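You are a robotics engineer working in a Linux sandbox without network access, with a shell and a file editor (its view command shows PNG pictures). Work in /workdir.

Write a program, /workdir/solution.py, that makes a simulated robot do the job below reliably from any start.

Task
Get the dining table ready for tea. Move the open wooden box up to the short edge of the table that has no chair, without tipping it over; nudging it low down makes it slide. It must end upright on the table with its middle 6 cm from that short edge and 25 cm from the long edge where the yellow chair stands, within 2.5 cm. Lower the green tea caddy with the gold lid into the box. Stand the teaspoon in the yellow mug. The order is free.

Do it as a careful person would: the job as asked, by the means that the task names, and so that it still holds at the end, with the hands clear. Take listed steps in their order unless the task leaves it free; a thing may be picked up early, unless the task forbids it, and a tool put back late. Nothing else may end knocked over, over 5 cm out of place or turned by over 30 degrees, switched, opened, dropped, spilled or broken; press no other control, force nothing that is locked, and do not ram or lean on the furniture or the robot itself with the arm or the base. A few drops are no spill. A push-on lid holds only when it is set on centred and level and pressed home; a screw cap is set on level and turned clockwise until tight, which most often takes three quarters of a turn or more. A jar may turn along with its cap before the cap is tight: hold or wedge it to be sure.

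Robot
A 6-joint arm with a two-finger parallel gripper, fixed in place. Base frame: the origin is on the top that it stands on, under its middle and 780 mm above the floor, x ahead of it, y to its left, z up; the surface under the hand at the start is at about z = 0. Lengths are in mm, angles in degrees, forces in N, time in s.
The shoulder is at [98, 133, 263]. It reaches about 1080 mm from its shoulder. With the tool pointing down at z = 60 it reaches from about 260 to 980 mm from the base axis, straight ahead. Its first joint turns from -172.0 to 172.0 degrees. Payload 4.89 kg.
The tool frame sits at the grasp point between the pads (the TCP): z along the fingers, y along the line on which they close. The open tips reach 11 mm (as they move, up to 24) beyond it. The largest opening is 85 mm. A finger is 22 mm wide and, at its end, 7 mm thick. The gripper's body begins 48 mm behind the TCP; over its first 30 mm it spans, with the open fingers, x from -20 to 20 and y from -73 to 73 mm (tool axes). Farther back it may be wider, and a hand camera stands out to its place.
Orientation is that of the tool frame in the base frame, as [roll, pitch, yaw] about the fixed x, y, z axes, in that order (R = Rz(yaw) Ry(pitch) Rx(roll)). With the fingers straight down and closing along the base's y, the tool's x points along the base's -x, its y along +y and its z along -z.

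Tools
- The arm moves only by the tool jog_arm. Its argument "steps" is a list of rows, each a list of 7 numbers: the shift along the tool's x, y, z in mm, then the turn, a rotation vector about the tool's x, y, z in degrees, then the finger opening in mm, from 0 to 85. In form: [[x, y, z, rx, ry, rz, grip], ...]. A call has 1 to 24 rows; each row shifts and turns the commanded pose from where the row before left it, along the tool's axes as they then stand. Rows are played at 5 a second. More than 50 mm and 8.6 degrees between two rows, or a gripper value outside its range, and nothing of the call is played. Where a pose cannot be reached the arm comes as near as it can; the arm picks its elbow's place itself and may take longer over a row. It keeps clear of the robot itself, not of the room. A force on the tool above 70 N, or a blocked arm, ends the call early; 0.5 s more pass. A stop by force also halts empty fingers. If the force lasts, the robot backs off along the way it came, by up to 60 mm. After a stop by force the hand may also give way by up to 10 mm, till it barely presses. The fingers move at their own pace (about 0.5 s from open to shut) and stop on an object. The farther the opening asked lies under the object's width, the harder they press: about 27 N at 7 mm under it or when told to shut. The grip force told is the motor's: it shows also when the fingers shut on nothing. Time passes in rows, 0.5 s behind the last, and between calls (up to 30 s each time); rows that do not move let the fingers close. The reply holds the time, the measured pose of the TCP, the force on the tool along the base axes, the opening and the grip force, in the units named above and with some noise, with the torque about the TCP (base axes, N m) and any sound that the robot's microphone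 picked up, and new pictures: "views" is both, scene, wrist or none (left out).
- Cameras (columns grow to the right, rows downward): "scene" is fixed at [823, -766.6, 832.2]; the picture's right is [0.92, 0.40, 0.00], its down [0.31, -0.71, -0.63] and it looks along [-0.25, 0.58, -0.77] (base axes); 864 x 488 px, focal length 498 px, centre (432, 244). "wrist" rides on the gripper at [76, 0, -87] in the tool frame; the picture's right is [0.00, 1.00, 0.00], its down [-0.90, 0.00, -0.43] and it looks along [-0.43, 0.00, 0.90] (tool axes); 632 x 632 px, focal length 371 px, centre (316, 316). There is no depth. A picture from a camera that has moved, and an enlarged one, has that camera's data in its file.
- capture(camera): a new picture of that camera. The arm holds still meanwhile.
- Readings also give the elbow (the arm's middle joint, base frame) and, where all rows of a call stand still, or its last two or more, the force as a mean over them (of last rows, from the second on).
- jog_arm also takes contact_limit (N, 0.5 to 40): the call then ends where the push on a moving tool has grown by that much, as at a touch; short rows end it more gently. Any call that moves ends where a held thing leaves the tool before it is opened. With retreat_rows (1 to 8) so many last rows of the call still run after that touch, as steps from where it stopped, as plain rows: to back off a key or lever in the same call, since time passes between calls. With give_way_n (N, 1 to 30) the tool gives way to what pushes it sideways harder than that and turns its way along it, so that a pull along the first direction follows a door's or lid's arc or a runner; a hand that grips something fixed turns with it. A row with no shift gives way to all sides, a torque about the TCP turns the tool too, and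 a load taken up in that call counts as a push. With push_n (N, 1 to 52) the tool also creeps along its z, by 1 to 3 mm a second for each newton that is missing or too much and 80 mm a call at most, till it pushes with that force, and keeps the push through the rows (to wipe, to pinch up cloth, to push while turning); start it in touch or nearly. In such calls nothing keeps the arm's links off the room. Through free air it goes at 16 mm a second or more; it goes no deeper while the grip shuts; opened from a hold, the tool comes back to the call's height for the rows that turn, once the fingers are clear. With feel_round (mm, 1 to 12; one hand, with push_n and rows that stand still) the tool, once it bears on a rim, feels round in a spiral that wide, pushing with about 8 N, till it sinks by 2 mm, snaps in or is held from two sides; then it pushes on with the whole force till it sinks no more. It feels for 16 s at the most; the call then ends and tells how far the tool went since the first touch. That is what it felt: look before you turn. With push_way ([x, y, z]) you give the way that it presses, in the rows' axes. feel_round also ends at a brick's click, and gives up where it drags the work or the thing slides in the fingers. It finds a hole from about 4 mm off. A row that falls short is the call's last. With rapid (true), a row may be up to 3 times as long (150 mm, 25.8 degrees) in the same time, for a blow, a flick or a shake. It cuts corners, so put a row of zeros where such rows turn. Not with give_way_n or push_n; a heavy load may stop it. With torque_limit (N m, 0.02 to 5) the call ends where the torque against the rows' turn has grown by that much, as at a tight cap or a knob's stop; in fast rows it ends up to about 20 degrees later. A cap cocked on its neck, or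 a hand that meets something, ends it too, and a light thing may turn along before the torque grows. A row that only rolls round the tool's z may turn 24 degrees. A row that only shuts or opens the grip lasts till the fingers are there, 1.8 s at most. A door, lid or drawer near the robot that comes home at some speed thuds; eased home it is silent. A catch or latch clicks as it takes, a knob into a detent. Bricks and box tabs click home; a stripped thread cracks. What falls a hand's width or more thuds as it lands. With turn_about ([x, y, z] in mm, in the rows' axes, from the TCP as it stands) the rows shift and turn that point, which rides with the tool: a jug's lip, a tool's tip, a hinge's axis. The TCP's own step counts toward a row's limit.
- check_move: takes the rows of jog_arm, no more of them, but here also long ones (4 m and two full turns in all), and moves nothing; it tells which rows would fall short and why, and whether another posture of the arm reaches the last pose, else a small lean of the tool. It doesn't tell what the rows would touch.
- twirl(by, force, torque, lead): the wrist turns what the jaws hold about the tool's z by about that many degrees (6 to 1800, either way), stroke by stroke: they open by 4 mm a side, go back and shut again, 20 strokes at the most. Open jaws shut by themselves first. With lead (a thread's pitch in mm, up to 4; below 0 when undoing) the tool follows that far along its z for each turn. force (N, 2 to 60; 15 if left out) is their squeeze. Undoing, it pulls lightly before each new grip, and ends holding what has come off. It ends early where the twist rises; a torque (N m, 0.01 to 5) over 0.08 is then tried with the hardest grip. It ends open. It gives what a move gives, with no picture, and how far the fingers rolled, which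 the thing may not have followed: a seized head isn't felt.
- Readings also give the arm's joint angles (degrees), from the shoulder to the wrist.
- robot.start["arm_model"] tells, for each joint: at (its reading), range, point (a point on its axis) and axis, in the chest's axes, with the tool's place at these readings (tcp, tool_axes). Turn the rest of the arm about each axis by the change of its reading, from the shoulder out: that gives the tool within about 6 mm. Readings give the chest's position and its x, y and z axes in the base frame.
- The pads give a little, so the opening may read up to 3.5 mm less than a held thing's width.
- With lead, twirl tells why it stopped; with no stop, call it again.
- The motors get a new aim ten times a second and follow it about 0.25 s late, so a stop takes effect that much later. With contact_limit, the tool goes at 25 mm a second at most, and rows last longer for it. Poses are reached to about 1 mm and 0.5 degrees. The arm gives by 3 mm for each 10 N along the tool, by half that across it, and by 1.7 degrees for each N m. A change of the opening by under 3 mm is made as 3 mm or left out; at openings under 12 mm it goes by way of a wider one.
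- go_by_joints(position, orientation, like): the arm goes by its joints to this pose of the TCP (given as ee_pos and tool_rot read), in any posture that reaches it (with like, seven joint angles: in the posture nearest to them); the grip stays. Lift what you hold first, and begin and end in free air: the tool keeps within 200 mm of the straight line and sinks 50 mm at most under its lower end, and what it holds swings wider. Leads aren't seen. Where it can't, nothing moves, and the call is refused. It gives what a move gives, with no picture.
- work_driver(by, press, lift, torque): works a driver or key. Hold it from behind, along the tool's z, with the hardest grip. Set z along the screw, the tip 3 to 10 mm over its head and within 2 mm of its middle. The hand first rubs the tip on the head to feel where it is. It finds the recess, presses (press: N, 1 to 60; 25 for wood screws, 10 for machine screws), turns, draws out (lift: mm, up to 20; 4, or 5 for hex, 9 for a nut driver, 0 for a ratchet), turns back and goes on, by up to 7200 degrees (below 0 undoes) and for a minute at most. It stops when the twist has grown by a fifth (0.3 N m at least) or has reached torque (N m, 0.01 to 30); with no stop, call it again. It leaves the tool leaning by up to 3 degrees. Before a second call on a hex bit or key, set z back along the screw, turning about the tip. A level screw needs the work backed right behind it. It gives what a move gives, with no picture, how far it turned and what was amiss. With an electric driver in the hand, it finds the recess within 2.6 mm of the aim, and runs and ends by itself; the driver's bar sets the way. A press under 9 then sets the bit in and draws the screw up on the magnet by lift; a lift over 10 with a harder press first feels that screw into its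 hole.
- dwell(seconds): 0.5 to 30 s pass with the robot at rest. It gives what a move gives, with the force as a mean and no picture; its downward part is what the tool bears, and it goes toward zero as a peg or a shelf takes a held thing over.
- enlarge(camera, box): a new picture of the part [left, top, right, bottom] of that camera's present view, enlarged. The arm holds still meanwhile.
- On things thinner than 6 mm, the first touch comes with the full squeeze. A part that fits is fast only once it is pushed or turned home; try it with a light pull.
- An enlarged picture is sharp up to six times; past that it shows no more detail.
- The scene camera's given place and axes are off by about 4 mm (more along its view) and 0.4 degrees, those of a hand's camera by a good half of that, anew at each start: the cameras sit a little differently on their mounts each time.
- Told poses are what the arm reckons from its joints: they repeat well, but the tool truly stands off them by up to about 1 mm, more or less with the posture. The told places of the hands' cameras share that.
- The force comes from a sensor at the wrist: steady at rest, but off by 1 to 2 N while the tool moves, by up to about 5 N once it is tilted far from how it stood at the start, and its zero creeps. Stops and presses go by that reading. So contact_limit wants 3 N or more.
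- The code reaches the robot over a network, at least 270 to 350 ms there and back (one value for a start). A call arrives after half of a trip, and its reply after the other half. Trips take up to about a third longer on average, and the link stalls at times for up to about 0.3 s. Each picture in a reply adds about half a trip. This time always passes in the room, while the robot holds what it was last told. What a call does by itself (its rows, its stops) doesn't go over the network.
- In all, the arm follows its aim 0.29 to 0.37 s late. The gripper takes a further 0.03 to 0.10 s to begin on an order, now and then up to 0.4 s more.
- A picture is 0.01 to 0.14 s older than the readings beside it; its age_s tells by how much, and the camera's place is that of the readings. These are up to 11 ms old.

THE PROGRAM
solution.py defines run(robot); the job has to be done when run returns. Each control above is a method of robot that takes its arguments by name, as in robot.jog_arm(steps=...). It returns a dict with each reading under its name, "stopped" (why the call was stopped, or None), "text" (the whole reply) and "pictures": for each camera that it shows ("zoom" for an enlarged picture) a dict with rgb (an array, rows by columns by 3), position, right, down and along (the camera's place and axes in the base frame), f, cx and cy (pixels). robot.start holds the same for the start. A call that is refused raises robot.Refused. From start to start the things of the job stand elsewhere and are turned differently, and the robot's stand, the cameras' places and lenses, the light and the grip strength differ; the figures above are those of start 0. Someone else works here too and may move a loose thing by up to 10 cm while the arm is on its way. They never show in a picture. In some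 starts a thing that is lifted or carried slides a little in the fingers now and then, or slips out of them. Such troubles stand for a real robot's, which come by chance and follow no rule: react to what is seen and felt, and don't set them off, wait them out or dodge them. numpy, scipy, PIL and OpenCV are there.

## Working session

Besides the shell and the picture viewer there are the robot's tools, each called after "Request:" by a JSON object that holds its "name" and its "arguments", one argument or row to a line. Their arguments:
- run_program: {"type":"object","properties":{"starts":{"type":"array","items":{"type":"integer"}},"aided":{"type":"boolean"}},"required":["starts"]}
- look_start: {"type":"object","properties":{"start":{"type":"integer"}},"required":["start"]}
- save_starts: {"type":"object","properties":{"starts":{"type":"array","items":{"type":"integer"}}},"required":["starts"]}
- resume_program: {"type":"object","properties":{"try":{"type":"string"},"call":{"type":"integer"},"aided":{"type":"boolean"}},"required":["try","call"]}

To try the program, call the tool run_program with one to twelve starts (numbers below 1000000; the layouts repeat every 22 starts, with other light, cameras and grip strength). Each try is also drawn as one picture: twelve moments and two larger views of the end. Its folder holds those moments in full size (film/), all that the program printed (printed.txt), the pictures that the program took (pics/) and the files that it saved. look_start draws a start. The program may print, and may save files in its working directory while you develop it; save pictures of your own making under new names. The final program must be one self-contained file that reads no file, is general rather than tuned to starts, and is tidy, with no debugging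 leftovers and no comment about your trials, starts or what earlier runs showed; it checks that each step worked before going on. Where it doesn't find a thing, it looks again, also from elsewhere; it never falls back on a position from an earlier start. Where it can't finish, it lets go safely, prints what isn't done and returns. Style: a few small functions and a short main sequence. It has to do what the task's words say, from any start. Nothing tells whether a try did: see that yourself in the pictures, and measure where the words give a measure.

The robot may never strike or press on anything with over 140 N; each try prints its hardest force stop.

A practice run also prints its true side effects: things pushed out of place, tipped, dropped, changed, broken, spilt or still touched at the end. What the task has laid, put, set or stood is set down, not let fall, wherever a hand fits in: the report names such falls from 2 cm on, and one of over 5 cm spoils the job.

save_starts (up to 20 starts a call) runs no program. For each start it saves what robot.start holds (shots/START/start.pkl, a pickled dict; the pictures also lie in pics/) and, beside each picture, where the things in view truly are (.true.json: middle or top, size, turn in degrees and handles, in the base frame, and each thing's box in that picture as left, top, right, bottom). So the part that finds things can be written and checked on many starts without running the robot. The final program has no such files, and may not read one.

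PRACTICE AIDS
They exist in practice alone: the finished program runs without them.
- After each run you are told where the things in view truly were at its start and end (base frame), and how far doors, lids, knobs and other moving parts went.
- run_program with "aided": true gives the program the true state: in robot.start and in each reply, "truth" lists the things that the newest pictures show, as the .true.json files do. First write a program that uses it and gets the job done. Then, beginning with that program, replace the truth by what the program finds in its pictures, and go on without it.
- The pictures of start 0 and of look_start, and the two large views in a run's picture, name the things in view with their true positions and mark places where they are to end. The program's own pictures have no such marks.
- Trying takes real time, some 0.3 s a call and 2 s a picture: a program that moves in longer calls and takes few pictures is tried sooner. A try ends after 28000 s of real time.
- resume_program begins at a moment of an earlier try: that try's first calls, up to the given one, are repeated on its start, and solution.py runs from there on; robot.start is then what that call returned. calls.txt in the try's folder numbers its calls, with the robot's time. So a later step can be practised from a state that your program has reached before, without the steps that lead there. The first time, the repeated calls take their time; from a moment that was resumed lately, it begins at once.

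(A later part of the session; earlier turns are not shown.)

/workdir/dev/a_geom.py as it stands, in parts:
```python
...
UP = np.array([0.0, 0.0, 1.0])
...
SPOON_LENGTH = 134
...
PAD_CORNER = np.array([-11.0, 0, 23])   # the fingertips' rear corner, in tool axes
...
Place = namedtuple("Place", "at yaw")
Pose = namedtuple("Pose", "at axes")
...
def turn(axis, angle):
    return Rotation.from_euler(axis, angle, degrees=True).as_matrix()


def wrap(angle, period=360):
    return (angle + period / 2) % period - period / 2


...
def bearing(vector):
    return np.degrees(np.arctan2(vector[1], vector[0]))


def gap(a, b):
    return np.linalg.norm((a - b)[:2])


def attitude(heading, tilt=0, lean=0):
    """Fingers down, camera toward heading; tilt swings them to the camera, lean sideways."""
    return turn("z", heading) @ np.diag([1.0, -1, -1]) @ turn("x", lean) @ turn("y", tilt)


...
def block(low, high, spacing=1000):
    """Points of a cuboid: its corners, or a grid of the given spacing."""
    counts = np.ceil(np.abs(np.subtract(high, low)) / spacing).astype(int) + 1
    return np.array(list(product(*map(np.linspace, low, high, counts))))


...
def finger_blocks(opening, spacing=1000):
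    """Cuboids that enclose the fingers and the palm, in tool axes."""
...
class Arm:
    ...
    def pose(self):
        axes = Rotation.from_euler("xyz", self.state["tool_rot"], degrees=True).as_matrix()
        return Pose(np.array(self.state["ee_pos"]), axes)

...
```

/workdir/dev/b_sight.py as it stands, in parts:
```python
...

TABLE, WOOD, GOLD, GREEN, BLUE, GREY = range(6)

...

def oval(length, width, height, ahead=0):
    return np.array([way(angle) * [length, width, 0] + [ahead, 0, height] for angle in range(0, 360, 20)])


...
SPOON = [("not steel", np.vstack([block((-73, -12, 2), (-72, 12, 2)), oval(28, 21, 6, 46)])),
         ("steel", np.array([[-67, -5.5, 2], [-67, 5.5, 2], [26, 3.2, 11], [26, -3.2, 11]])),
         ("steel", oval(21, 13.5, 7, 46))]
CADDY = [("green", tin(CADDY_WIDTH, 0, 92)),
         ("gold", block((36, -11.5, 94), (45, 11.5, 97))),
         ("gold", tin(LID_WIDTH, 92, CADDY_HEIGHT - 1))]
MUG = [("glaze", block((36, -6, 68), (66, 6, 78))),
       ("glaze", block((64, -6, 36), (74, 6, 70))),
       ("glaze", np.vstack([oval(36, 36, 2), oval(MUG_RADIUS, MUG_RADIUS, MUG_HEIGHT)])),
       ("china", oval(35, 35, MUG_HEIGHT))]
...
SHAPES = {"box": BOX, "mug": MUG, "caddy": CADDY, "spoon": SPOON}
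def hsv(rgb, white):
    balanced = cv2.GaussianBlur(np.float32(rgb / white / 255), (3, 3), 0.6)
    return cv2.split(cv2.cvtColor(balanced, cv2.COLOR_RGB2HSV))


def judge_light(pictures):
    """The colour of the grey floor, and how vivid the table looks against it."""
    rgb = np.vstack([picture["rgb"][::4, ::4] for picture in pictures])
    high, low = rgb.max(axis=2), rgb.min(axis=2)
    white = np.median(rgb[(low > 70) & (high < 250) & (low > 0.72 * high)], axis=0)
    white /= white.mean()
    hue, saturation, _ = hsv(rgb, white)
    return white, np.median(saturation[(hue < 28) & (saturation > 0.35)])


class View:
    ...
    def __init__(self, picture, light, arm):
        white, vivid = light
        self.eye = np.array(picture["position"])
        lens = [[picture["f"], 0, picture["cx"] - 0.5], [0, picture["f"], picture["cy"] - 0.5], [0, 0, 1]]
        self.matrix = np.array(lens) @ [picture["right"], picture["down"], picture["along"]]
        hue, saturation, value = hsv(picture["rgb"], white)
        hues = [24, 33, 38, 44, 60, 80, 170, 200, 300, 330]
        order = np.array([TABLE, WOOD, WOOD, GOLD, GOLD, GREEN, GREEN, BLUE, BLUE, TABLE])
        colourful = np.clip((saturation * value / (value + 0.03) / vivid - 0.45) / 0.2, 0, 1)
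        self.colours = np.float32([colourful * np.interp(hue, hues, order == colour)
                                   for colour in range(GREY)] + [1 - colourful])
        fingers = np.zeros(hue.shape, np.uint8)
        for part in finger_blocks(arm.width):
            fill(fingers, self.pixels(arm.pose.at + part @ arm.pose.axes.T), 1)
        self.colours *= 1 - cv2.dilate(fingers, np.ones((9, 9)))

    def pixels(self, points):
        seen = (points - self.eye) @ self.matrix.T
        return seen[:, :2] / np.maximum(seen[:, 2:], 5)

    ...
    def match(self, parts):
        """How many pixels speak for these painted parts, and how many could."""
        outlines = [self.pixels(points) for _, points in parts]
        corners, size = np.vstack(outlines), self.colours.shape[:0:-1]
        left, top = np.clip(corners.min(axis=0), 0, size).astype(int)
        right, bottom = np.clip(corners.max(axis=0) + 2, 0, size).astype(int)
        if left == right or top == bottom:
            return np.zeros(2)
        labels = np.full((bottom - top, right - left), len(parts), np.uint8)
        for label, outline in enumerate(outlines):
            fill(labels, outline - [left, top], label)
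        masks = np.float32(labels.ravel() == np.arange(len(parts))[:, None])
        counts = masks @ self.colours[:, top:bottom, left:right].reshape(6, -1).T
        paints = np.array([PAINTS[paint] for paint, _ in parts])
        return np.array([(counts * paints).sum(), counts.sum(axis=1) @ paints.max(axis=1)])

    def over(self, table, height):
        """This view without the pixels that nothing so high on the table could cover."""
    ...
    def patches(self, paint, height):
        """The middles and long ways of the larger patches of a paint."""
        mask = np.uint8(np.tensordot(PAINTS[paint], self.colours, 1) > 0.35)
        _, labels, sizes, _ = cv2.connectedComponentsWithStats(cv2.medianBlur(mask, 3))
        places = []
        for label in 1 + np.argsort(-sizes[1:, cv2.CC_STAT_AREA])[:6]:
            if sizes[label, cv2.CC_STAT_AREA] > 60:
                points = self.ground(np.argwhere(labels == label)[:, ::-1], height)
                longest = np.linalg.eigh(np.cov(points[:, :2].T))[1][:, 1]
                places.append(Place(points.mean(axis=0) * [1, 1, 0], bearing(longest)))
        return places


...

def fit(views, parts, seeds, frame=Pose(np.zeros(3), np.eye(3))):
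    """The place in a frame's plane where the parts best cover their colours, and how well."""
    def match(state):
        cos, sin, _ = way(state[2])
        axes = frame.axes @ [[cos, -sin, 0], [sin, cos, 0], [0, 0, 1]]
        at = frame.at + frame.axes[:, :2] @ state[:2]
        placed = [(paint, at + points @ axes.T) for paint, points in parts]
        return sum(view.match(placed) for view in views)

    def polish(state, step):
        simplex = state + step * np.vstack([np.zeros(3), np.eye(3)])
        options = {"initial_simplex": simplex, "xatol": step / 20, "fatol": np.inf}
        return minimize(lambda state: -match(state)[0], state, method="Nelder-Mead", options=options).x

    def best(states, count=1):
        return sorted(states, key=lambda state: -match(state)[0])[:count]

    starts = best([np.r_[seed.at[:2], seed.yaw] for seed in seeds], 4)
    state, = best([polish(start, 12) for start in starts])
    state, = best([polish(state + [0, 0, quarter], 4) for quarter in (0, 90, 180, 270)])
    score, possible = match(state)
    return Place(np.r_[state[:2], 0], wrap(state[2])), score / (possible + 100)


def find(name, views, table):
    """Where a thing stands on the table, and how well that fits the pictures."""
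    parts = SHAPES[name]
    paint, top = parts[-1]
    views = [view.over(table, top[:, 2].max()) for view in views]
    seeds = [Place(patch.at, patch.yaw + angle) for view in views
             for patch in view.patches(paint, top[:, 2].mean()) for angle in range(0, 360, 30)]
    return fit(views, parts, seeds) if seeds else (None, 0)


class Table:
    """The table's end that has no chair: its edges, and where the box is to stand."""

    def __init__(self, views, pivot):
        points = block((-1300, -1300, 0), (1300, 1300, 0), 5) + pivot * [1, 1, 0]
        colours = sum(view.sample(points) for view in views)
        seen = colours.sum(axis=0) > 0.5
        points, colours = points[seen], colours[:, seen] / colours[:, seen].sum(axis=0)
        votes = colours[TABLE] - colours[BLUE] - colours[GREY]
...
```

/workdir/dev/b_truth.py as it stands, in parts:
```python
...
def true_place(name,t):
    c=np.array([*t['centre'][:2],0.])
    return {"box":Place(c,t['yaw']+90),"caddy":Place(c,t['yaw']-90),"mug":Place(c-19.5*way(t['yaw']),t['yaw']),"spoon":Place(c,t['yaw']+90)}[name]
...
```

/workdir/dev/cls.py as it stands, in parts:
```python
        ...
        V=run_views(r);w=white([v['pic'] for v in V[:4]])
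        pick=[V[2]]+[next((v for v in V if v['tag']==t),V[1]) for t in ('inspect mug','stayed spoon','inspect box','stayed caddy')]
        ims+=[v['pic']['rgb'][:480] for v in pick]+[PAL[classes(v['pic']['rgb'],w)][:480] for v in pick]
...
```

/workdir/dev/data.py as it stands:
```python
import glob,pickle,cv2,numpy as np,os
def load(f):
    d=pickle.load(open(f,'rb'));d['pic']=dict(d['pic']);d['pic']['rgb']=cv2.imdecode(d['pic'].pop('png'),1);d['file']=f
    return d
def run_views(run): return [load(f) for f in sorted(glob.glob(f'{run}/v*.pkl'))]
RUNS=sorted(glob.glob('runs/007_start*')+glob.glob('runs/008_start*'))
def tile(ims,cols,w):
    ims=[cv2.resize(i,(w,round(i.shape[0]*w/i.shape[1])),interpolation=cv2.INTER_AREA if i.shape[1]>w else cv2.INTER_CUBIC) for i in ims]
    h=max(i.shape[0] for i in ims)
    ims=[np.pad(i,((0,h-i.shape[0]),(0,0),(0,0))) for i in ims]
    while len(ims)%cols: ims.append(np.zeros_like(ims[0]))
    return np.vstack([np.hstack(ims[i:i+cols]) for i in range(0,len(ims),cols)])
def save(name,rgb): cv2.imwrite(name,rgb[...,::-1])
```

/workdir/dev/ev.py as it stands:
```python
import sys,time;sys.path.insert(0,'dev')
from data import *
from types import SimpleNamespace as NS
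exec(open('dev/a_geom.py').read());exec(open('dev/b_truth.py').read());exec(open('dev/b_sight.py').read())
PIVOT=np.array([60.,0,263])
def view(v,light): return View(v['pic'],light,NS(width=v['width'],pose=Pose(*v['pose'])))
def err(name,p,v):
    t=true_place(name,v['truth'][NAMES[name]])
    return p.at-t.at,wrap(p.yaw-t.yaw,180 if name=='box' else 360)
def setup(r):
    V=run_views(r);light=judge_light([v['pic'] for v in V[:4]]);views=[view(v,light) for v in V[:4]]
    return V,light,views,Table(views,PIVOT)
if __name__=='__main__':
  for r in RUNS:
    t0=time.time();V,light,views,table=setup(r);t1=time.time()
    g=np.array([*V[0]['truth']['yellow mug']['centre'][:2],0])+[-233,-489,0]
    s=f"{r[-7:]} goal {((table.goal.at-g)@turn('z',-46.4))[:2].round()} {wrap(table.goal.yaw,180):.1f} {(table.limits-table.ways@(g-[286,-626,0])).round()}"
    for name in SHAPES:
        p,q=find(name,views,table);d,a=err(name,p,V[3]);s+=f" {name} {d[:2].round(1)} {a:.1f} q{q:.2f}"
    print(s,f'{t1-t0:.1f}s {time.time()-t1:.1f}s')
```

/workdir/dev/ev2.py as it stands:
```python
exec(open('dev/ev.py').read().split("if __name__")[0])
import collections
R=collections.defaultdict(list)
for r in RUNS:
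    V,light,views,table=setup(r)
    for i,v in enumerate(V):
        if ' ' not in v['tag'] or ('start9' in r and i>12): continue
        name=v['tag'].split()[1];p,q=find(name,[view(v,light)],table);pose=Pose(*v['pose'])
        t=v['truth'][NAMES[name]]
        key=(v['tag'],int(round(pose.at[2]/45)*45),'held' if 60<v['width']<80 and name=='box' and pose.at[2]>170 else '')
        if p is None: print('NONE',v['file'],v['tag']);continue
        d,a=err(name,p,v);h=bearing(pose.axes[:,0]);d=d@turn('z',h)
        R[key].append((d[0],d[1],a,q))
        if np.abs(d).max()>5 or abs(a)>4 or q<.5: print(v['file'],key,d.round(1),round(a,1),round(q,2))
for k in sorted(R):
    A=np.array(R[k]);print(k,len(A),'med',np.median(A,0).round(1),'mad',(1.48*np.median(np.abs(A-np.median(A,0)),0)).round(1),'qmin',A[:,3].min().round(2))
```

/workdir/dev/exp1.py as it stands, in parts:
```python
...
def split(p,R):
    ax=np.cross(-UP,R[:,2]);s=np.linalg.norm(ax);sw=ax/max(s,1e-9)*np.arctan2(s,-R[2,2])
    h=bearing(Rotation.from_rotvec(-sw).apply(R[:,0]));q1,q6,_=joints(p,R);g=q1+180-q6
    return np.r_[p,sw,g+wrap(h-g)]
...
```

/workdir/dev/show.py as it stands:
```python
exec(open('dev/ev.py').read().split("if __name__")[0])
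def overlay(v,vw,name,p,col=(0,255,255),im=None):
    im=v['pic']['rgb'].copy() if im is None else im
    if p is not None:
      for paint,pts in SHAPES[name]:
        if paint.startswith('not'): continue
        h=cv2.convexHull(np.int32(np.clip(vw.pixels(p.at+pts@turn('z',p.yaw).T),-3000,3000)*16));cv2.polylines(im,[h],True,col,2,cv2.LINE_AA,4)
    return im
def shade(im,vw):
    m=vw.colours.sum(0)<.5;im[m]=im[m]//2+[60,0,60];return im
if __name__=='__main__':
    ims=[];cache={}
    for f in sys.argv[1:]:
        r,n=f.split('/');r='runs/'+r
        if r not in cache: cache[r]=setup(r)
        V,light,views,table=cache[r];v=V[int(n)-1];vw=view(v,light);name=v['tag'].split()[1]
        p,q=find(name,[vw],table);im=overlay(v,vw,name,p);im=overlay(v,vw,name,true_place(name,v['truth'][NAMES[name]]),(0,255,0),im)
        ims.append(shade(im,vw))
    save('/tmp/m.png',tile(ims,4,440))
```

View /tmp/m.png

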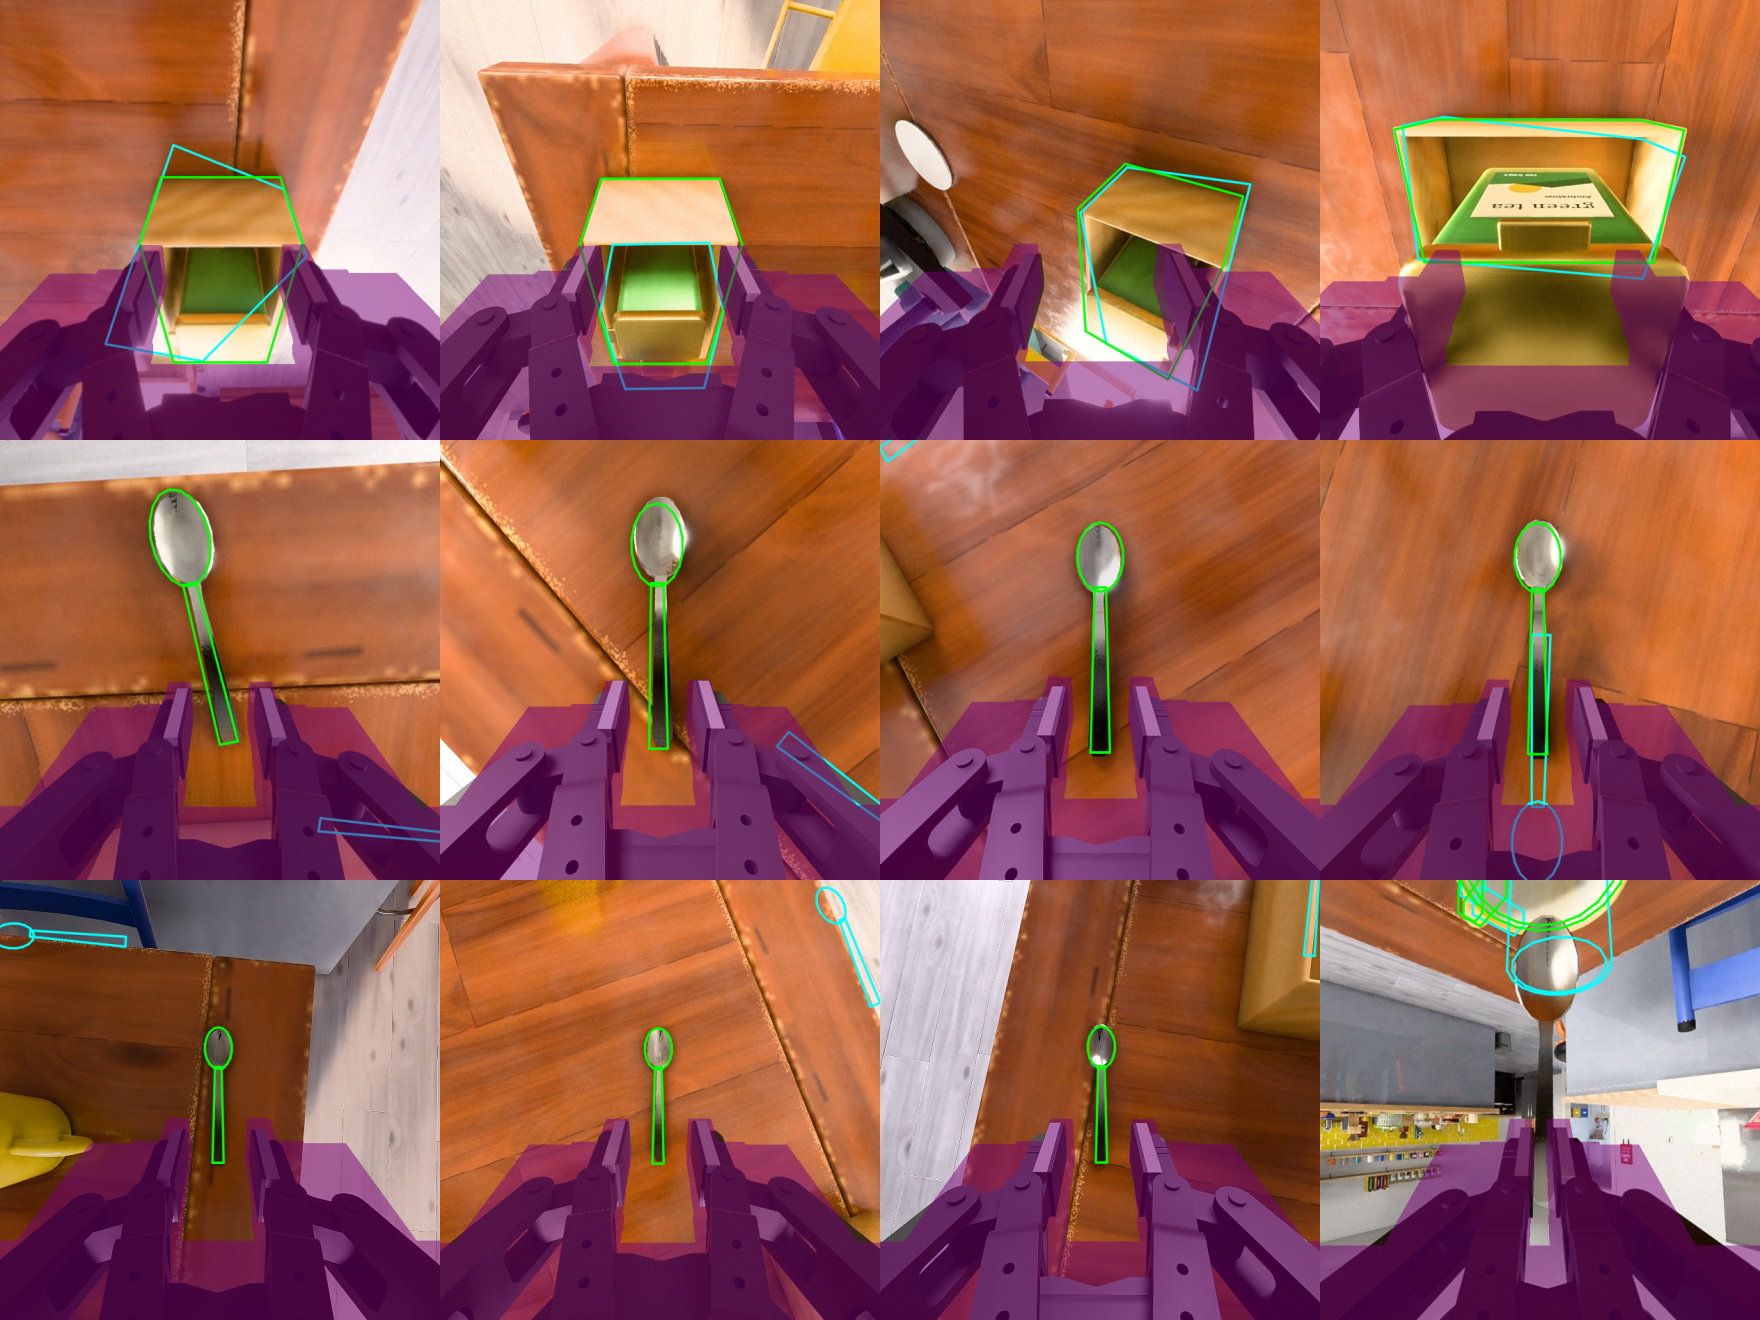

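```bash
cd /workdir; python3 - <<'E'
s=open('dev/b_sight.py').read()
old=s[s.index('TABLE, WOOD, GOLD'):s.index('def oval')]
new='''TABLE, WOOD, GOLD, GREEN, BLUE, PALE, GREY = range(7)

# How much each of these colours speaks for or against a kind of surface.
PAINTS = {"wood": (-1, 1, 0.4, 0.2, -1, 0.7, -0.3),
          "gold": (-1, -0.5, 1, -0.5, -1, 0.4, 0.1),
          "green": (-1, -0.3, 0.2, 1, -1, 0.2, 0),
          "glaze": (-1, -0.3, 1, -1, -1, 0.8, 0.2),
          "china": (-1, 0, 0.4, -1, -1, 1, 1),
          "steel": (-1, 0, 0.2, 0, -1, 1, 1),
          "not steel": (0, 0, -0.2, 0, 0, -1, -1)}


'''
s=s.replace(old,new)
old=s[s.index('        colourful = np.clip'):s.index('        fingers = np.zeros')]
new='''        saturation *= value / (value + 0.03) / vivid
        strong, tinted = (np.interp(saturation, ramp, [0, 1]) for ramp in ([0.45, 0.65], [0.15, 0.3]))
        shares = np.array([np.interp(hue, hues, order == colour) for colour in range(PALE)])
        pale = (tinted - strong) * (shares[WOOD] + shares[GOLD])
        self.colours = np.float32([*(strong * shares), pale, 1 - strong - pale])
'''
s=s.replace(old,new).replace(".reshape(6, -1).T",".reshape(len(self.colours), -1).T")
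old=s[s.index('                longest = '):s.index('        return places')]
new='''                middle, (width, length), angle = cv2.minAreaRect(np.float32(points[:, :2]))
                places.append(Place(np.r_[middle, 0], angle))
'''
s=s.replace(old,new).replace("(width, length), angle","_, angle")
s=s.replace('''def find(name, views, table):''','''def find(name, views, table, seed=None):''')
s=s.replace('''    return fit(views, parts, seeds) if seeds''','''    seeds += [seed] if seed else []
    return fit(views, parts, seeds) if seeds''')
open('dev/b_sight.py','w').write(s)
E
cat > dev/sym.py <<'E'
exec(open('dev/ev.py').read().split("if __name__")[0])
def off(pictures):
    light=np.max([p['rgb'][380:470].max(axis=2) for p in pictures],axis=0)
    dark=np.float32(light<0.62*np.median(light))
    sc=[(np.roll(dark,s,1)*dark[:,::-1]).sum() for s in range(-50,51)]
    return -(np.argmax(sc)-50)/2,dark
ims=[]
for r in RUNS:
    V,light,views,table=setup(r);o,dark=off([v['pic'] for v in V[:4]]);ims.append(np.uint8(dark*255)[...,None].repeat(3,2))
    v=V[0];vw=views[0];pose=Pose(*v['pose']);told=vw.pixels((pose.at+pose.axes@[0,0,-5])[None])[0]
    e=[]
    for v in V[:20]:
        if v['tag'] in('stayed caddy','stayed spoon') and 120<v['pose'][0][2]<160:
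            name=v['tag'].split()[1];p,q=find(name,[view(v,light)],table);d,a=err(name,p,v);e.append(round((d@v['pose'][1])[1],1))
    print(r[-7:],o,told.round(1),'mm',round((315.5+o-told[0])*106/371,1),*e)
save('/tmp/m.png',tile(ims,4,316))
E
python3 dev/sym.py
```

```text
_start1 0.5 [319.2 429.1] mm -0.9 -0.7 -1.6
start11 7.0 [318.9 429.5] mm 1.0 1.9 0.9
start21 4.5 [311.8 433. ] mm 2.3 2.3
_start8 -3.0 [315.4 427.5] mm -0.8 1.0 -1.9
_start0 4.5 [312.2 430.4] mm 2.2 0.5 0.1
start10 -2.0 [317.9 429.8] mm -1.2 -0.3 -0.2
start12 -12.0 [311.9 431.4] mm -2.4 -4.3 -4.0 -4.5
start13 4.5 [317.9 430.8] mm 0.6 -218.1 1.0
start14 3.0 [313.5 429. ] mm 1.4 0.6 1.7
_start2 -6.5 [318.4 430.6] mm -2.7 -3.1 -2.8
start21 4.5 [311.5 433.3] mm 2.4 2.3
_start3 1.5 [315.2 429.1] mm 0.5 1.4 0.7
_start4 6.5 [318.6 429.2] mm 1.0 3.3 1.1
_start5 -4.0 [311.1 429.5] mm 0.1 -1.0 -0.0
_start6 2.0 [315.3 434.4] mm 0.6 2.0 -0.4
_start9 -7.0 [317.7 429.6] mm -2.6 -2.4 -2.8
```

View /tmp/m.png

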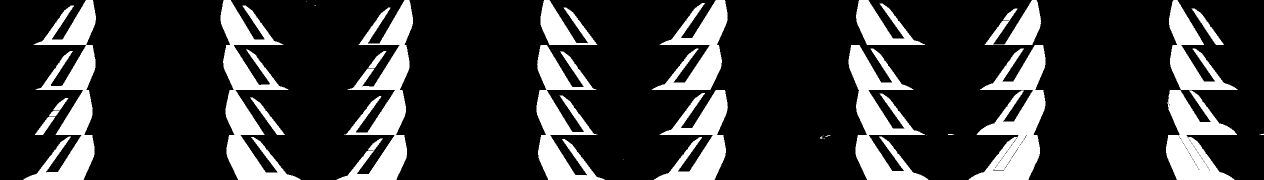

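```bash
cd /workdir; python3 - <<'E'
s=open('dev/b_sight.py').read()
old=s[s.index('def judge_light'):s.index('        hue, saturation, value = hsv(picture')]
new='''def calibrate(pictures, pose):
    """The grey floor's colour, the table's saturation, and how far aside the camera truly sits."""
    rgb = np.vstack([picture["rgb"][::4, ::4] for picture in pictures])
    high, low = rgb.max(axis=2), rgb.min(axis=2)
    white = np.median(rgb[(low > 70) & (high < 250) & (low > 0.72 * high)], axis=0)
    white /= white.mean()
    hue, saturation, _ = hsv(rgb, white)
    vivid = np.median(saturation[(hue < 28) & (saturation > 0.35)])

    last = pictures[-1]
    right, down, depth = np.array([last["right"], last["down"], last["along"]]) @ (pose.at - last["position"])
    row = int(last["cy"] + last["f"] * down / depth)
    brightest = np.max([picture["rgb"][row - 35:row + 55].max(axis=2) for picture in pictures], axis=0)
    fingers = brightest < 0.62 * np.median(brightest)
    mirror = max(range(-40, 41), key=lambda shift: (fingers & np.roll(fingers[:, ::-1], shift, axis=1)).sum())
    return white, vivid, np.clip(right - mirror / 2 * depth / last["f"], -4, 4)


class View:
    """A wrist picture, sorted by colour; where the fingers are it has none."""

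    def __init__(self, picture, pose, opening, calibration):
        white, vivid, aside = calibration
        self.eye = picture["position"] + aside * np.array(picture["right"])
        lens = [[picture["f"], 0, picture["cx"] - 0.5], [0, picture["f"], picture["cy"] - 0.5], [0, 0, 1]]
        self.matrix = np.array(lens) @ [picture["right"], picture["down"], picture["along"]]
'''
s=s.replace(old,new)
s=s.replace("finger_blocks(arm.width)","finger_blocks(opening)").replace("arm.pose.at + part @ arm.pose.axes.T","pose.at + part @ pose.axes.T")
old=s[s.index('def fit('):s.index('class Table')]
new='''def placed(parts, at, axes):
    return [(paint, at + points @ axes.T) for paint, points in parts]


def agreement(views, parts):
    """The pixels that speak for these parts, as a count and as a share."""
    count, possible = sum(view.match(parts) for view in views)
    return count, count / (possible + 100)


def find(name, views, table, last=None):
    """Where a thing stands on the table, and how well that fits the pictures.

    Given its last place, only follow it from there, and only as far as the pictures ask.
    """
    parts = SHAPES[name]
    paint, top = parts[-1]
    views = [view.over(table, top[:, 2].max()) for view in views]

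    def judge(state):
        return agreement(views, placed(parts, state * [1, 1, 0], turn("z", state[2])))

    def polish(start, step, stiffness=0):
        simplex = start + step * np.vstack([np.zeros(3), np.eye(3)])
        return minimize(lambda state: stiffness * np.linalg.norm(state - start) - judge(state)[0],
                        start, method="Nelder-Mead",
                        options={"initial_simplex": simplex, "xatol": step / 20, "fatol": np.inf}).x

    def best(states, count=1):
        return sorted(states, key=lambda state: -judge(state)[0])[:count]

    if last:
        start = last.at + last.yaw * UP
        state = polish(start, 5, 0.004 * abs(judge(start)[0]))
    else:
        starts = [patch.at + (patch.yaw + angle) * UP for view in views
                  for patch in view.patches(paint, top[:, 2].mean()) for angle in range(0, 360, 30)]
        if not starts:
            return None, 0
        state, = best([polish(start, 8) for start in best(starts, 6)])
        state, = best([polish(state + quarter * UP, 4) for quarter in (0, 90, 180, 270)])
    return Place(state * [1, 1, 0], wrap(state[2])), judge(state)[1]


'''
s=s.replace(old,new)
open('dev/b_sight.py','w').write(s)
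s=open('dev/ev.py').read()
s=s.replace("View(v['pic'],light,NS(width=v['width'],pose=Pose(*v['pose'])))","View(v['pic'],Pose(*v['pose']),v['width'],light)").replace("judge_light([v['pic'] for v in V[:4]])","calibrate([v['pic'] for v in V[:4]],Pose(*V[3]['pose']))")
open('dev/ev.py','w').write(s)
s=open('dev/ev2.py').read()
s=s.replace("p,q=find(name,[view(v,light)],table);","last=Place(*v['known'][name]) if v['tag'].startswith('stayed') else None;last=last and Place(last.at+rng.normal(0,2,3)*[1,1,0],last.yaw+rng.normal());p,q=find(name,[view(v,light)],table,last);").replace("R=coll","rng=np.random.default_rng(0);R=coll")
s=s.replace("print(v['file'],key,","print(v['file'],key,'moved',round(gap(Place(*v['known'][name]).at,true_place(name,t).at)),")
open('dev/ev2.py','w').write(s)
E
python3 dev/ev.py | cut -c1-35,55-; python3 dev/ev2.py
```

```text
_start1 goal [-12. -15.] 43.4 [485.x [-1.6 -1. ] -0.3 q0.95 mug [-1.2 -2.5] -0.4 q0.91 caddy [-1.3 -3.2] 0.1 q0.86 spoon [-2.2 -0.9] -1.1 q0.72 0.9s 1.9s
start11 goal [ -6. -14.] 43.6 [489.x [ 3.2 -0.9] -0.6 q0.93 mug [ 3.8 -2.1] -1.2 q0.91 caddy [ 2.8 -2.8] 1.1 q0.80 spoon [ 5.3 -3.5] 0.1 q0.75 0.9s 2.0s
start21 goal [-12. -10.] 43.6 [487.x [-1.5  4.7] -0.4 q0.92 mug [2.  2.1] 0.3 q0.91 caddy [0.1 1.8] 0.7 q0.83 spoon [-0.5  2. ] -0.3 q0.70 0.8s 1.9s
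_start8 goal [ -5. -12.] 43.4 [490.x [ 2.8 -2. ] -0.3 q0.93 mug [ 5.2 -1.1] -0.6 q0.88 caddy [ 3.1 -3. ] -1.1 q0.86 spoon [ 6.  -1.5] 0.4 q0.62 0.9s 1.9s
_start0 goal [-14. -16.] 43.4 [485.x [-5.1  1. ] 0.2 q0.89 mug [-3.2 -2.3] 0.2 q0.86 caddy [-1.8 -2.5] -0.7 q0.75 spoon [-1.9 -3.6] 0.0 q0.52 0.9s 1.9s
start10 goal [-10. -13.] 43.4 [490.x [ 1.8 -0.1] -0.6 q0.82 mug [ 2.2 -0.8] -0.6 q0.86 caddy [ 0.7 -1.2] -2.9 q0.74 spoon [ 2.  -0.8] 0.5 q0.68 0.8s 1.7s
start12 goal [-11. -15.] 43.4 [489.x [-0.6  0.6] 0.1 q0.92 mug [ 0.7 -0.2] 0.7 q0.91 caddy [-0.   0.3] 0.8 q0.82 spoon [ 1.8 -0.4] 0.5 q0.64 0.8s 1.9s
start13 goal [-10. -15.] 43.4 [484.x [-0.8 -1.4] -0.4 q0.94 mug [-1.4 -2.7] -0.7 q0.92 caddy [-0.2 -0.8] -1.2 q0.81 spoon [-1.  -0.3] -0.7 q0.78 0.8s 1.7s
start14 goal [ -8. -18.] 43.4 [488.x [-2.9 -1.1] -0.1 q0.91 mug [ 0.9 -2.1] 0.4 q0.85 caddy [ 0.1 -6.2] 3.2 q0.72 spoon [-0.8 -2.5] 0.8 q0.61 0.8s 1.7s
_start2 goal [ -7. -15.] 43.4 [487.x [-0.2 -2.3] -0.0 q0.87 mug [ 2.6 -2.9] -0.4 q0.85 caddy [-1.8 -2.6] 0.3 q0.81 spoon [ 2.5 -5.8] 1.5 q0.71 0.8s 1.6s
start21 goal [-12. -10.] 43.6 [487.x [-2.3  5. ] -0.2 q0.92 mug [1.8 1.7] 0.5 q0.91 caddy [0.3 1.7] 0.4 q0.82 spoon [-0.6  1.9] 0.2 q0.70 0.8s 1.7s
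_start3 goal [-14. -11.] 43.4 [485.x [0.3 3.2] -0.3 q0.87 mug [-1.2 -1. ] -1.4 q0.87 caddy [ 1.  -2.3] -0.7 q0.79 spoon [-0.  -0.7] 1.0 q0.57 0.8s 1.7s
_start4 goal [-12. -14.] 43.6 [484.x [-3.4  0.6] -0.1 q0.93 mug [-2.7 -0.1] 1.8 q0.89 caddy [-3.6  0.1] 2.3 q0.75 spoon [-2.9 -0.7] 0.7 q0.47 0.8s 1.7s
_start5 goal [-10. -11.] 43.4 [488.x [-0.3  2.1] -0.3 q0.92 mug [-0.4 -1.4] 2.8 q0.84 caddy [1.  1.1] -0.9 q0.77 spoon [-1.1 -0.8] -1.9 q0.51 0.8s 1.7s
_start6 goal [-12. -10.] 43.6 [487.x [-1.3  2.6] 0.0 q0.93 mug [0.5 2.5] -1.7 q0.83 caddy [-2.3  1.5] -0.7 q0.61 spoon [-0.7  2.6] -0.0 q0.59 0.8s 1.7s
_start9 goal [-14. -14.] 43.4 [483.x [-2.7  0.5] 0.1 q0.94 mug [-2.7 -1.2] 0.7 q0.92 caddy [-1.7  1.1] 0.5 q0.80 spoon [-2.3  0.6] 0.1 q0.77 0.8s 1.7s
runs/007_start1/v07.pkl ('stayed spoon', 45, '') moved 90 [-168.4   -2.7    0. ] -24.6 -0.64
runs/007_start1/v16.pkl ('stayed caddy', 90, '') moved 0 [-5.   0.7  0. ] -0.8 0.79
runs/007_start11/v08.pkl ('stayed mug', 225, '') moved 0 [-6.2  1.5  0. ] -0.7 0.91
runs/008_start13/v07.pkl ('stayed spoon', 45, '') moved 95 [ 82.5 -53.9   0. ] -5.1 -0.98
runs/008_start14/v23.pkl ('inspect mug', 270, '') moved 0 [-2.5 -0.5  0. ] -136.9 0.86
runs/008_start21/v07.pkl ('stayed spoon', 45, '') moved 50 [-25.3 -46.    0. ] -16.3 -0.91
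runs/008_start3/v16.pkl ('stayed box', 135, '') moved 0 [1.5 0.2 0. ] -0.4 0.47
runs/008_start4/v09.pkl ('stayed mug', 135, '') moved 0 [5.7 2.  0. ] 1.7 0.95
runs/008_start6/v16.pkl ('stayed box', 135, '') moved 0 [2.9 0.8 0. ] -0.5 0.27
('inspect box', 270, '') 55 med [ 0.7  0.2 -0.   0.7] mad [3.  1.3 0.3 0. ] qmin 0.65
('inspect caddy', 270, '') 14 med [-1.   0.8 -0.1  0.9] mad [2.3 1.  0.4 0. ] qmin 0.83
('inspect mug', 270, '') 31 med [-0.4  0.5 -0.6  0.9] mad [2.4 1.1 0.5 0. ] qmin 0.81
('stayed box', 135, '') 26 med [ 0.2  0.2 -0.2  0.7] mad [2.4 1.3 0.4 0.1] qmin 0.27
('stayed box', 180, '') 1 med [ 0.  -0.9 -0.1  0.7] mad [0. 0. 0. 0.] qmin 0.66
('stayed box', 180, 'held') 13 med [-1.3  0.1  0.   0.7] mad [2.  0.8 0.1 0. ] qmin 0.63
('stayed caddy', 90, '') 14 med [-2.2  0.4 -0.   0.8] mad [2.4 1.4 0.5 0.1] qmin 0.51
('stayed caddy', 135, '') 15 med [-1.3  0.5 -0.1  0.9] mad [1.9 0.9 0.4 0.1] qmin 0.68
('stayed mug', 135, '') 14 med [1.  1.  0.5 0.9] mad [1.5 1.3 1.  0. ] qmin 0.86
('stayed mug', 225, '') 14 med [0.2 0.2 0.6 0.9] mad [2.5 1.1 1.3 0. ] qmin 0.87
('stayed spoon', 45, '') 18 med [ 0.7 -0.4  0.1  0.7] mad [2.1 1.6 0.4 0.1] qmin -0.98
('stayed spoon', 135, '') 18 med [ 0.6 -0.4  0.2  0.7] mad [1.  1.1 0.4 0.1] qmin 0.57
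```

```bash
cd /workdir; cat > dev/ev3.py <<'E'
exec(open('dev/ev.py').read().split("if __name__")[0])
PAINTS['any']=(0,)*7
BOWL=[("not steel",oval(28,21,6,46)),SPOON[-1]]
def spoon_frame(tilt,hold):
    axes=attitude(0,tilt).T
    return PAD_CORNER+axes[:,0]*(SPOON_LENGTH/2-hold),axes
def held(vw,pose):
    def sc(g):
        at,axes=spoon_frame(*g);return agreement([vw],placed(BOWL,pose.at+pose.axes@at,pose.axes@axes))
    g=max(product(range(-20,111,2),range(2,40,4)),key=lambda g:sc(g)[1]);return g,sc(g)[1]
STUB=[("not steel",block((36,-13,96),(55,13,96))[[0,2]]),]
def stub(r):
    bar=lambda w,e:np.array([[34,-w,92],[34,w,92],[r+e,-w,120+e],[r+e,w,120+e]])
    return [("not steel",bar(13,5)),("steel",bar(5,0)),("any",oval(41,41,92))]
def stood(views,mug):
    return max((agreement(views,placed(stub(50),mug.at,turn('z',a)))[1],a) for a in range(0,360,4))
if __name__=='__main__':
 for r in RUNS:
    V,light,views,table=setup(r);s=r[-7:]
    for i,v in enumerate(V):
        pose=Pose(*v['pose']);t=v['truth']['teaspoon']
        if v['tag']=='stayed mug' and pose.at[2]>180:
            g,q=held(view(v,light),pose);at,axes=spoon_frame(*g)
            s+=f" held {g} q{q:.2f} err {(pose.at+pose.axes@(at+axes[:,2]*6)-t['centre']).round()} tilt {90-np.degrees(np.arccos(abs((pose.axes@axes)[2,0]))):.0f}/{t['tilt']}"
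        if v['tag']=='inspect mug' and not('start9' in r and i>12):
            vw=view(v,light);p,_=find('mug',[vw],table);q,a=stood([vw],p);s+=f" |{'IN' if t['centre'][2]>40 else 'no'} {q:.2f}"
    p,_=find('mug',views,table);s+=f" | survey no {stood(views,p)[0]:.2f}"
    print(s)
E
python3 dev/ev3.py
```

```text
_start1 |no 0.01 |no -0.02 | survey no -0.04
start11 |no 0.23 held (-4, 10) q0.47 err [-17.   0.  -4.] tilt 56/70 |IN 0.39 | survey no 0.00
start21 |no 0.09 held (-18, 2) q0.78 err [-42.   5.  22.] tilt 22/70 | survey no 0.00
_start8 |no 0.17 held (-16, 6) q0.72 err [-38.   3.  21.] tilt 24/70 |IN 0.17 | survey no -0.02
_start0 |no 0.15 held (-16, 6) q0.83 err [-43.   5.  17.] tilt 24/74 |IN 0.28 | survey no -0.00
start10 |no 0.18 held (-16, 6) q0.80 err [-38.   5.  20.] tilt 24/70 |IN 0.30 | survey no 0.00
start12 |no 0.25 held (-10, 6) q0.56 err [-35.  -1.  16.] tilt 30/70 |IN 0.41 | survey no 0.00
start13 |no -0.00 |no 0.01 held (-14, 6) q0.79 err [-37.   3.  20.] tilt 26/70 |IN 0.51 | survey no 0.00
start14 |no 0.30 |no 0.32 held (-20, 2) q0.82 err [-44.   6.  24.] tilt 20/71 |IN 0.49 | survey no 0.00
_start2 |no 0.21 held (-20, 2) q0.78 err [-42.   3.  26.] tilt 20/70 |IN 0.49 | survey no -0.05
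start21 |no 0.11 | survey no 0.00
_start3 |no 0.21 held (-14, 6) q0.72 err [-37.   2.  20.] tilt 26/70 |IN 0.25 | survey no -0.03
_start4 |no 0.09 held (-14, 2) q0.74 err [-40.   4.  18.] tilt 26/70 |IN 0.58 | survey no -0.00
_start5 |no 0.10 held (-18, 2) q0.76 err [-44.   0.  21.] tilt 22/70 |IN 0.47 | survey no 0.00
_start6 |no 0.15 held (-14, 2) q0.66 err [-35.   6.   7.] tilt 36/70 |IN 0.44 | survey no -0.00
_start9 |no -0.02 held (-14, 6) q0.81 err [-38.   3.  17.] tilt 26/70 | survey no 0.00
```

```bash
cd /workdir; cat > /tmp/s.py <<'E'
exec(open('dev/ev3.py').read().split("if __name__")[0])
ims=[]
for r in RUNS:
    V=run_views(r);v=V[-1]
    if v['tag']!='inspect mug' or 'start9' in r or 'start21' in r or v['truth']['teaspoon']['centre'][2]<40: continue
    V,light,views,table=setup(r);vw=view(v,light);m=true_place('mug',v['truth']['yellow mug']);c=vw.pixels(m.at[None]+92*UP)[0].astype(int)
    t=v['truth']['teaspoon'];print(r[-7:],(t['centre']-m.at).round(),t['tilt'],round(gap(np.array(t['centre']),m.at)))
    sl=np.s_[c[1]-100:c[1]+100,c[0]-100:c[0]+100]
    PAL=np.array([[110,40,20],[255,150,60],[255,255,0],[0,200,0],[0,0,255],[255,220,200],[120,120,120]])
    ims+=[v['pic']['rgb'][sl],np.uint8(np.tensordot(vw.colours,PAL,(0,0)))[sl]]
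save('/tmp/m.png',tile(ims,6,260))
E
python3 /tmp/s.py
```

```text
Traceback (most recent call last):
  File "/tmp/s.py", line 1, in <module>
    exec(open('dev/ev3.py').read().split("if __name__")[0])
    ~~~~^^^^^^^^^^^^^^^^^^^^^^^^^^^^^^^^^^^^^^^^^^^^^^^^^^^
  File "<string>", line 1
    exec(open('dev/ev.py').read().split("
                                        ^
SyntaxError: unterminated string literal (detected at line 1)
```

View /tmp/m.png

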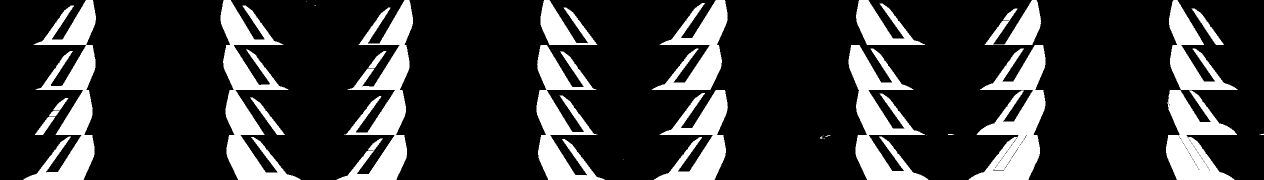

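```bash
cd /workdir; sed -i '1s/.*/exec(open("dev\/ev.py").read().split("if __na"+"me")[0])/' /tmp/s.py dev/ev3.py dev/show.py; python3 /tmp/s.py
```

```text
start11 [19. -2. 65.] 63 19
_start8 [18. -1. 65.] 72 18
_start0 [23. -3. 67.] 67 23
start10 [18. -2. 64.] 62 18
start12 [13.  0. 62.] 58 13
start13 [19. -1. 65.] 63 19
start14 [20. -3. 65.] 64 20
_start2 [17. -2. 64.] 63 17
_start3 [ 8. -2. 60.] 55 8
_start4 [17. -2. 64.] 61 17
_start5 [20. -4. 65.] 64 20
_start6 [18. -4. 65.] 65 18
```

View /tmp/m.png

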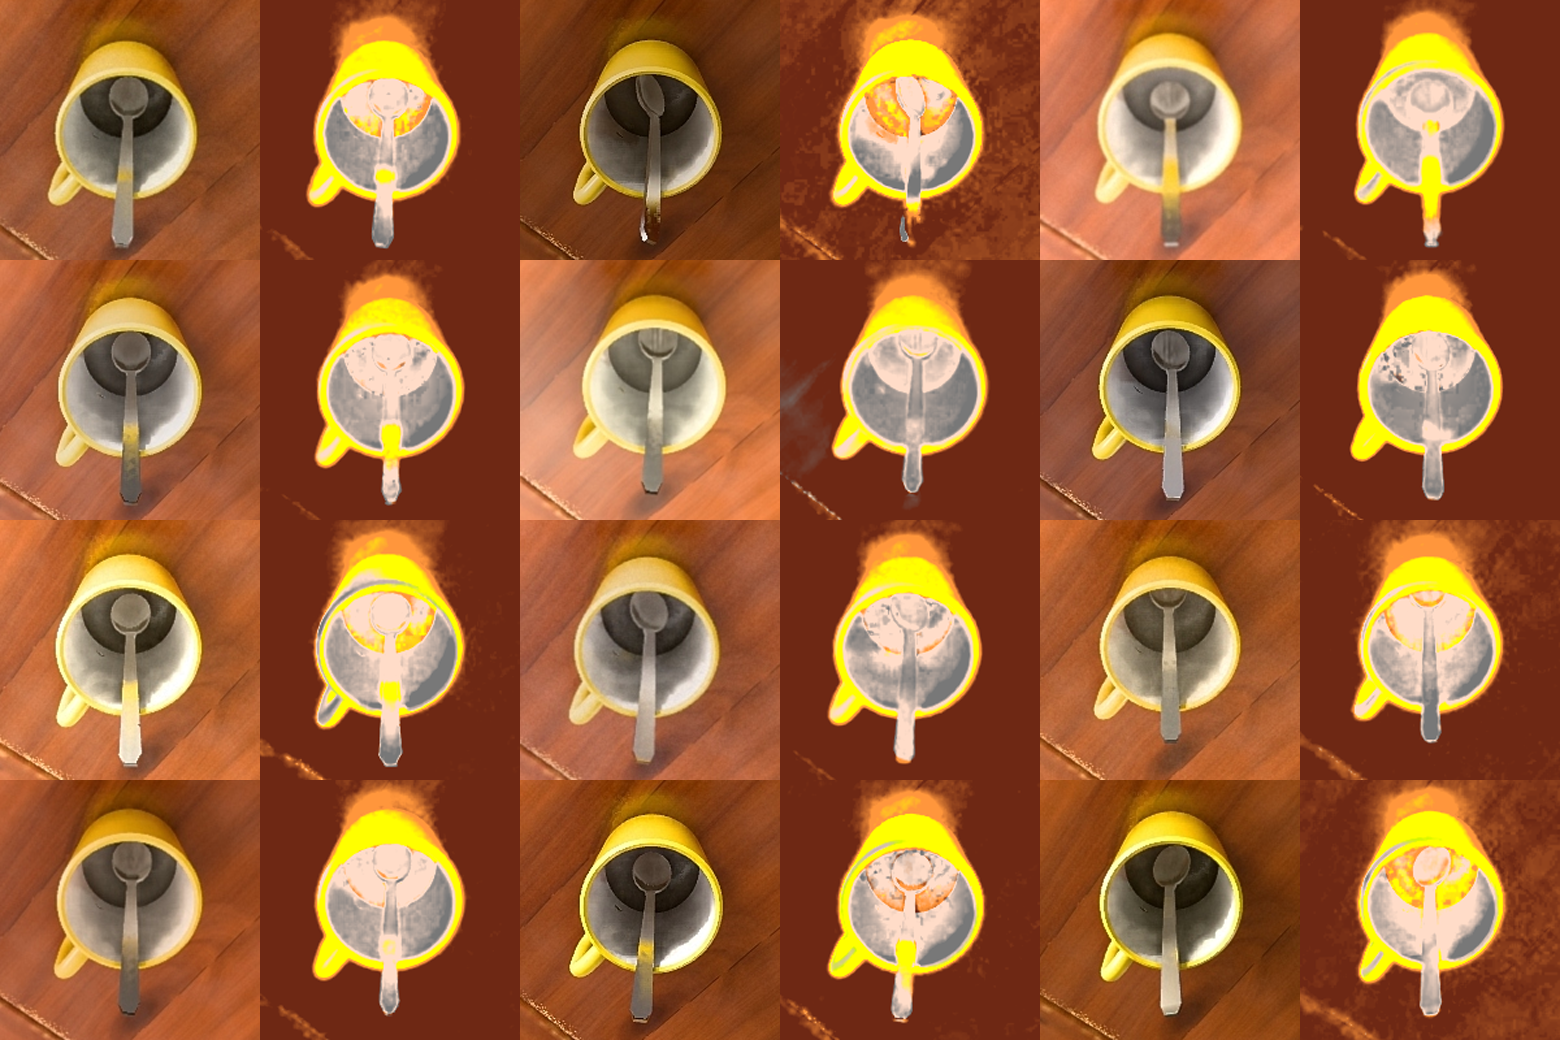

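```bash
cd /workdir; sed -i 's/"steel": (-1, 0, 0.2, 0, -1, 1, 1)/"steel": (-1, 0, 0.7, 0, -1, 1, 1)/; s/"not steel": (0, 0, -0.2, 0, 0, -1, -1)}/"not steel": (0, 0, -0.7, 0, 0, -1, -1),\n          "any": (0, 0, 0, 0, 0, 0, 0)}/' dev/b_sight.py; cat > dev/ev4.py <<'E'
exec(open("dev/ev.py").read().split("if __na"+"me")[0])
def stub(r=49):
    bar=lambda w,e:np.array([[34,-w,92],[34,w,92],[r+e,-w,122+e],[r+e,w,122+e]])
    return [("not steel",bar(12,4)),("steel",bar(4.5,0))]
def stood(views,mug):
    body=placed([("any",p*[1.08,1.08,1]) for _,p in MUG],mug.at,turn('z',mug.yaw))
    return max((agreement(views,placed(stub(),mug.at,turn('z',a))+body)[1],a) for a in range(0,360,4))
def hold(vw,pose):
    out=[]
    for a in (0,180):
        at=pose.at-75*UP;ax=turn('z',bearing(pose.axes[:,0])+a)
        out.append(agreement([vw],placed(CADDY,at,ax))[1])
    return max(out)
ims=[]
for r in RUNS:
    V,light,views,table=setup(r);s=r[-7:]
    for i,v in enumerate(V):
        pose=Pose(*v['pose']);t=v['truth']['teaspoon']
        if v['tag']=='inspect mug' and not('start9' in r and i>12):
            vw=view(v,light);p,_=find('mug',[vw],table);q,a=stood([vw],p);s+=f" |{'IN' if t['centre'][2]>40 else 'no'} {q:.2f}"
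        if v['tag'] in('stayed box','stayed caddy') and (70<v['width']<80 or pose.at[2]<80):
            vw=view(v,light);s+=f" h{hold(vw,pose):.2f} g{vw.colours[GREEN].sum()/1000:.1f}"
            if v['tag']=='stayed box': ims.append(v['pic']['rgb'])
    print(s,'spoon',round(find('spoon',views,table)[1],2))
save('/tmp/m.png',tile(ims,6,280))
E
python3 dev/ev4.py
```

```text
_start1 |no 0.02 h0.60 g17.2 h0.71 g17.8 |no 0.00 spoon 0.72
start11 |no 0.06 h0.67 g23.3 h0.63 g20.2 |IN 0.40 spoon 0.75
start21 |no 0.03 spoon 0.7
_start8 |no 0.05 h0.63 g11.2 h0.63 g9.5 |IN 0.04 spoon 0.61
_start0 |no 0.01 h0.55 g8.2 h0.70 g8.2 |IN 0.08 spoon 0.52
start10 |no 0.05 h0.72 g21.4 h0.71 g18.9 |IN 0.36 spoon 0.69
start12 |no 0.00 h0.78 g18.7 h0.79 g17.5 |IN 0.43 spoon 0.64
start13 |no 0.01 h0.61 g8.3 h0.75 g8.5 |no 0.10 |IN 0.52 spoon 0.78
start14 |no 0.00 h0.72 g11.0 h0.73 g9.8 |no 0.25 |IN 0.42 spoon 0.61
_start2 |no 0.03 h0.66 g9.6 h0.68 g9.1 |IN 0.46 spoon 0.71
start21 |no 0.03 spoon 0.71
_start3 |no 0.06 h0.66 g14.5 h0.75 g16.2 |IN 0.14 spoon 0.58
_start4 |no 0.06 h0.72 g7.4 h0.74 g7.7 |IN 0.56 spoon 0.47
_start5 |no 0.03 h0.84 g22.1 h0.80 g19.7 |IN 0.45 spoon 0.51
_start6 |no 0.00 h0.51 g5.4 h0.79 g7.8 |IN 0.43 spoon 0.6
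_start9 |no 0.10 h0.78 g8.7 h-0.04 g17.6 h0.00 g17.6 h0.06 g17.5 h0.13 g17.5 spoon 0.77
```

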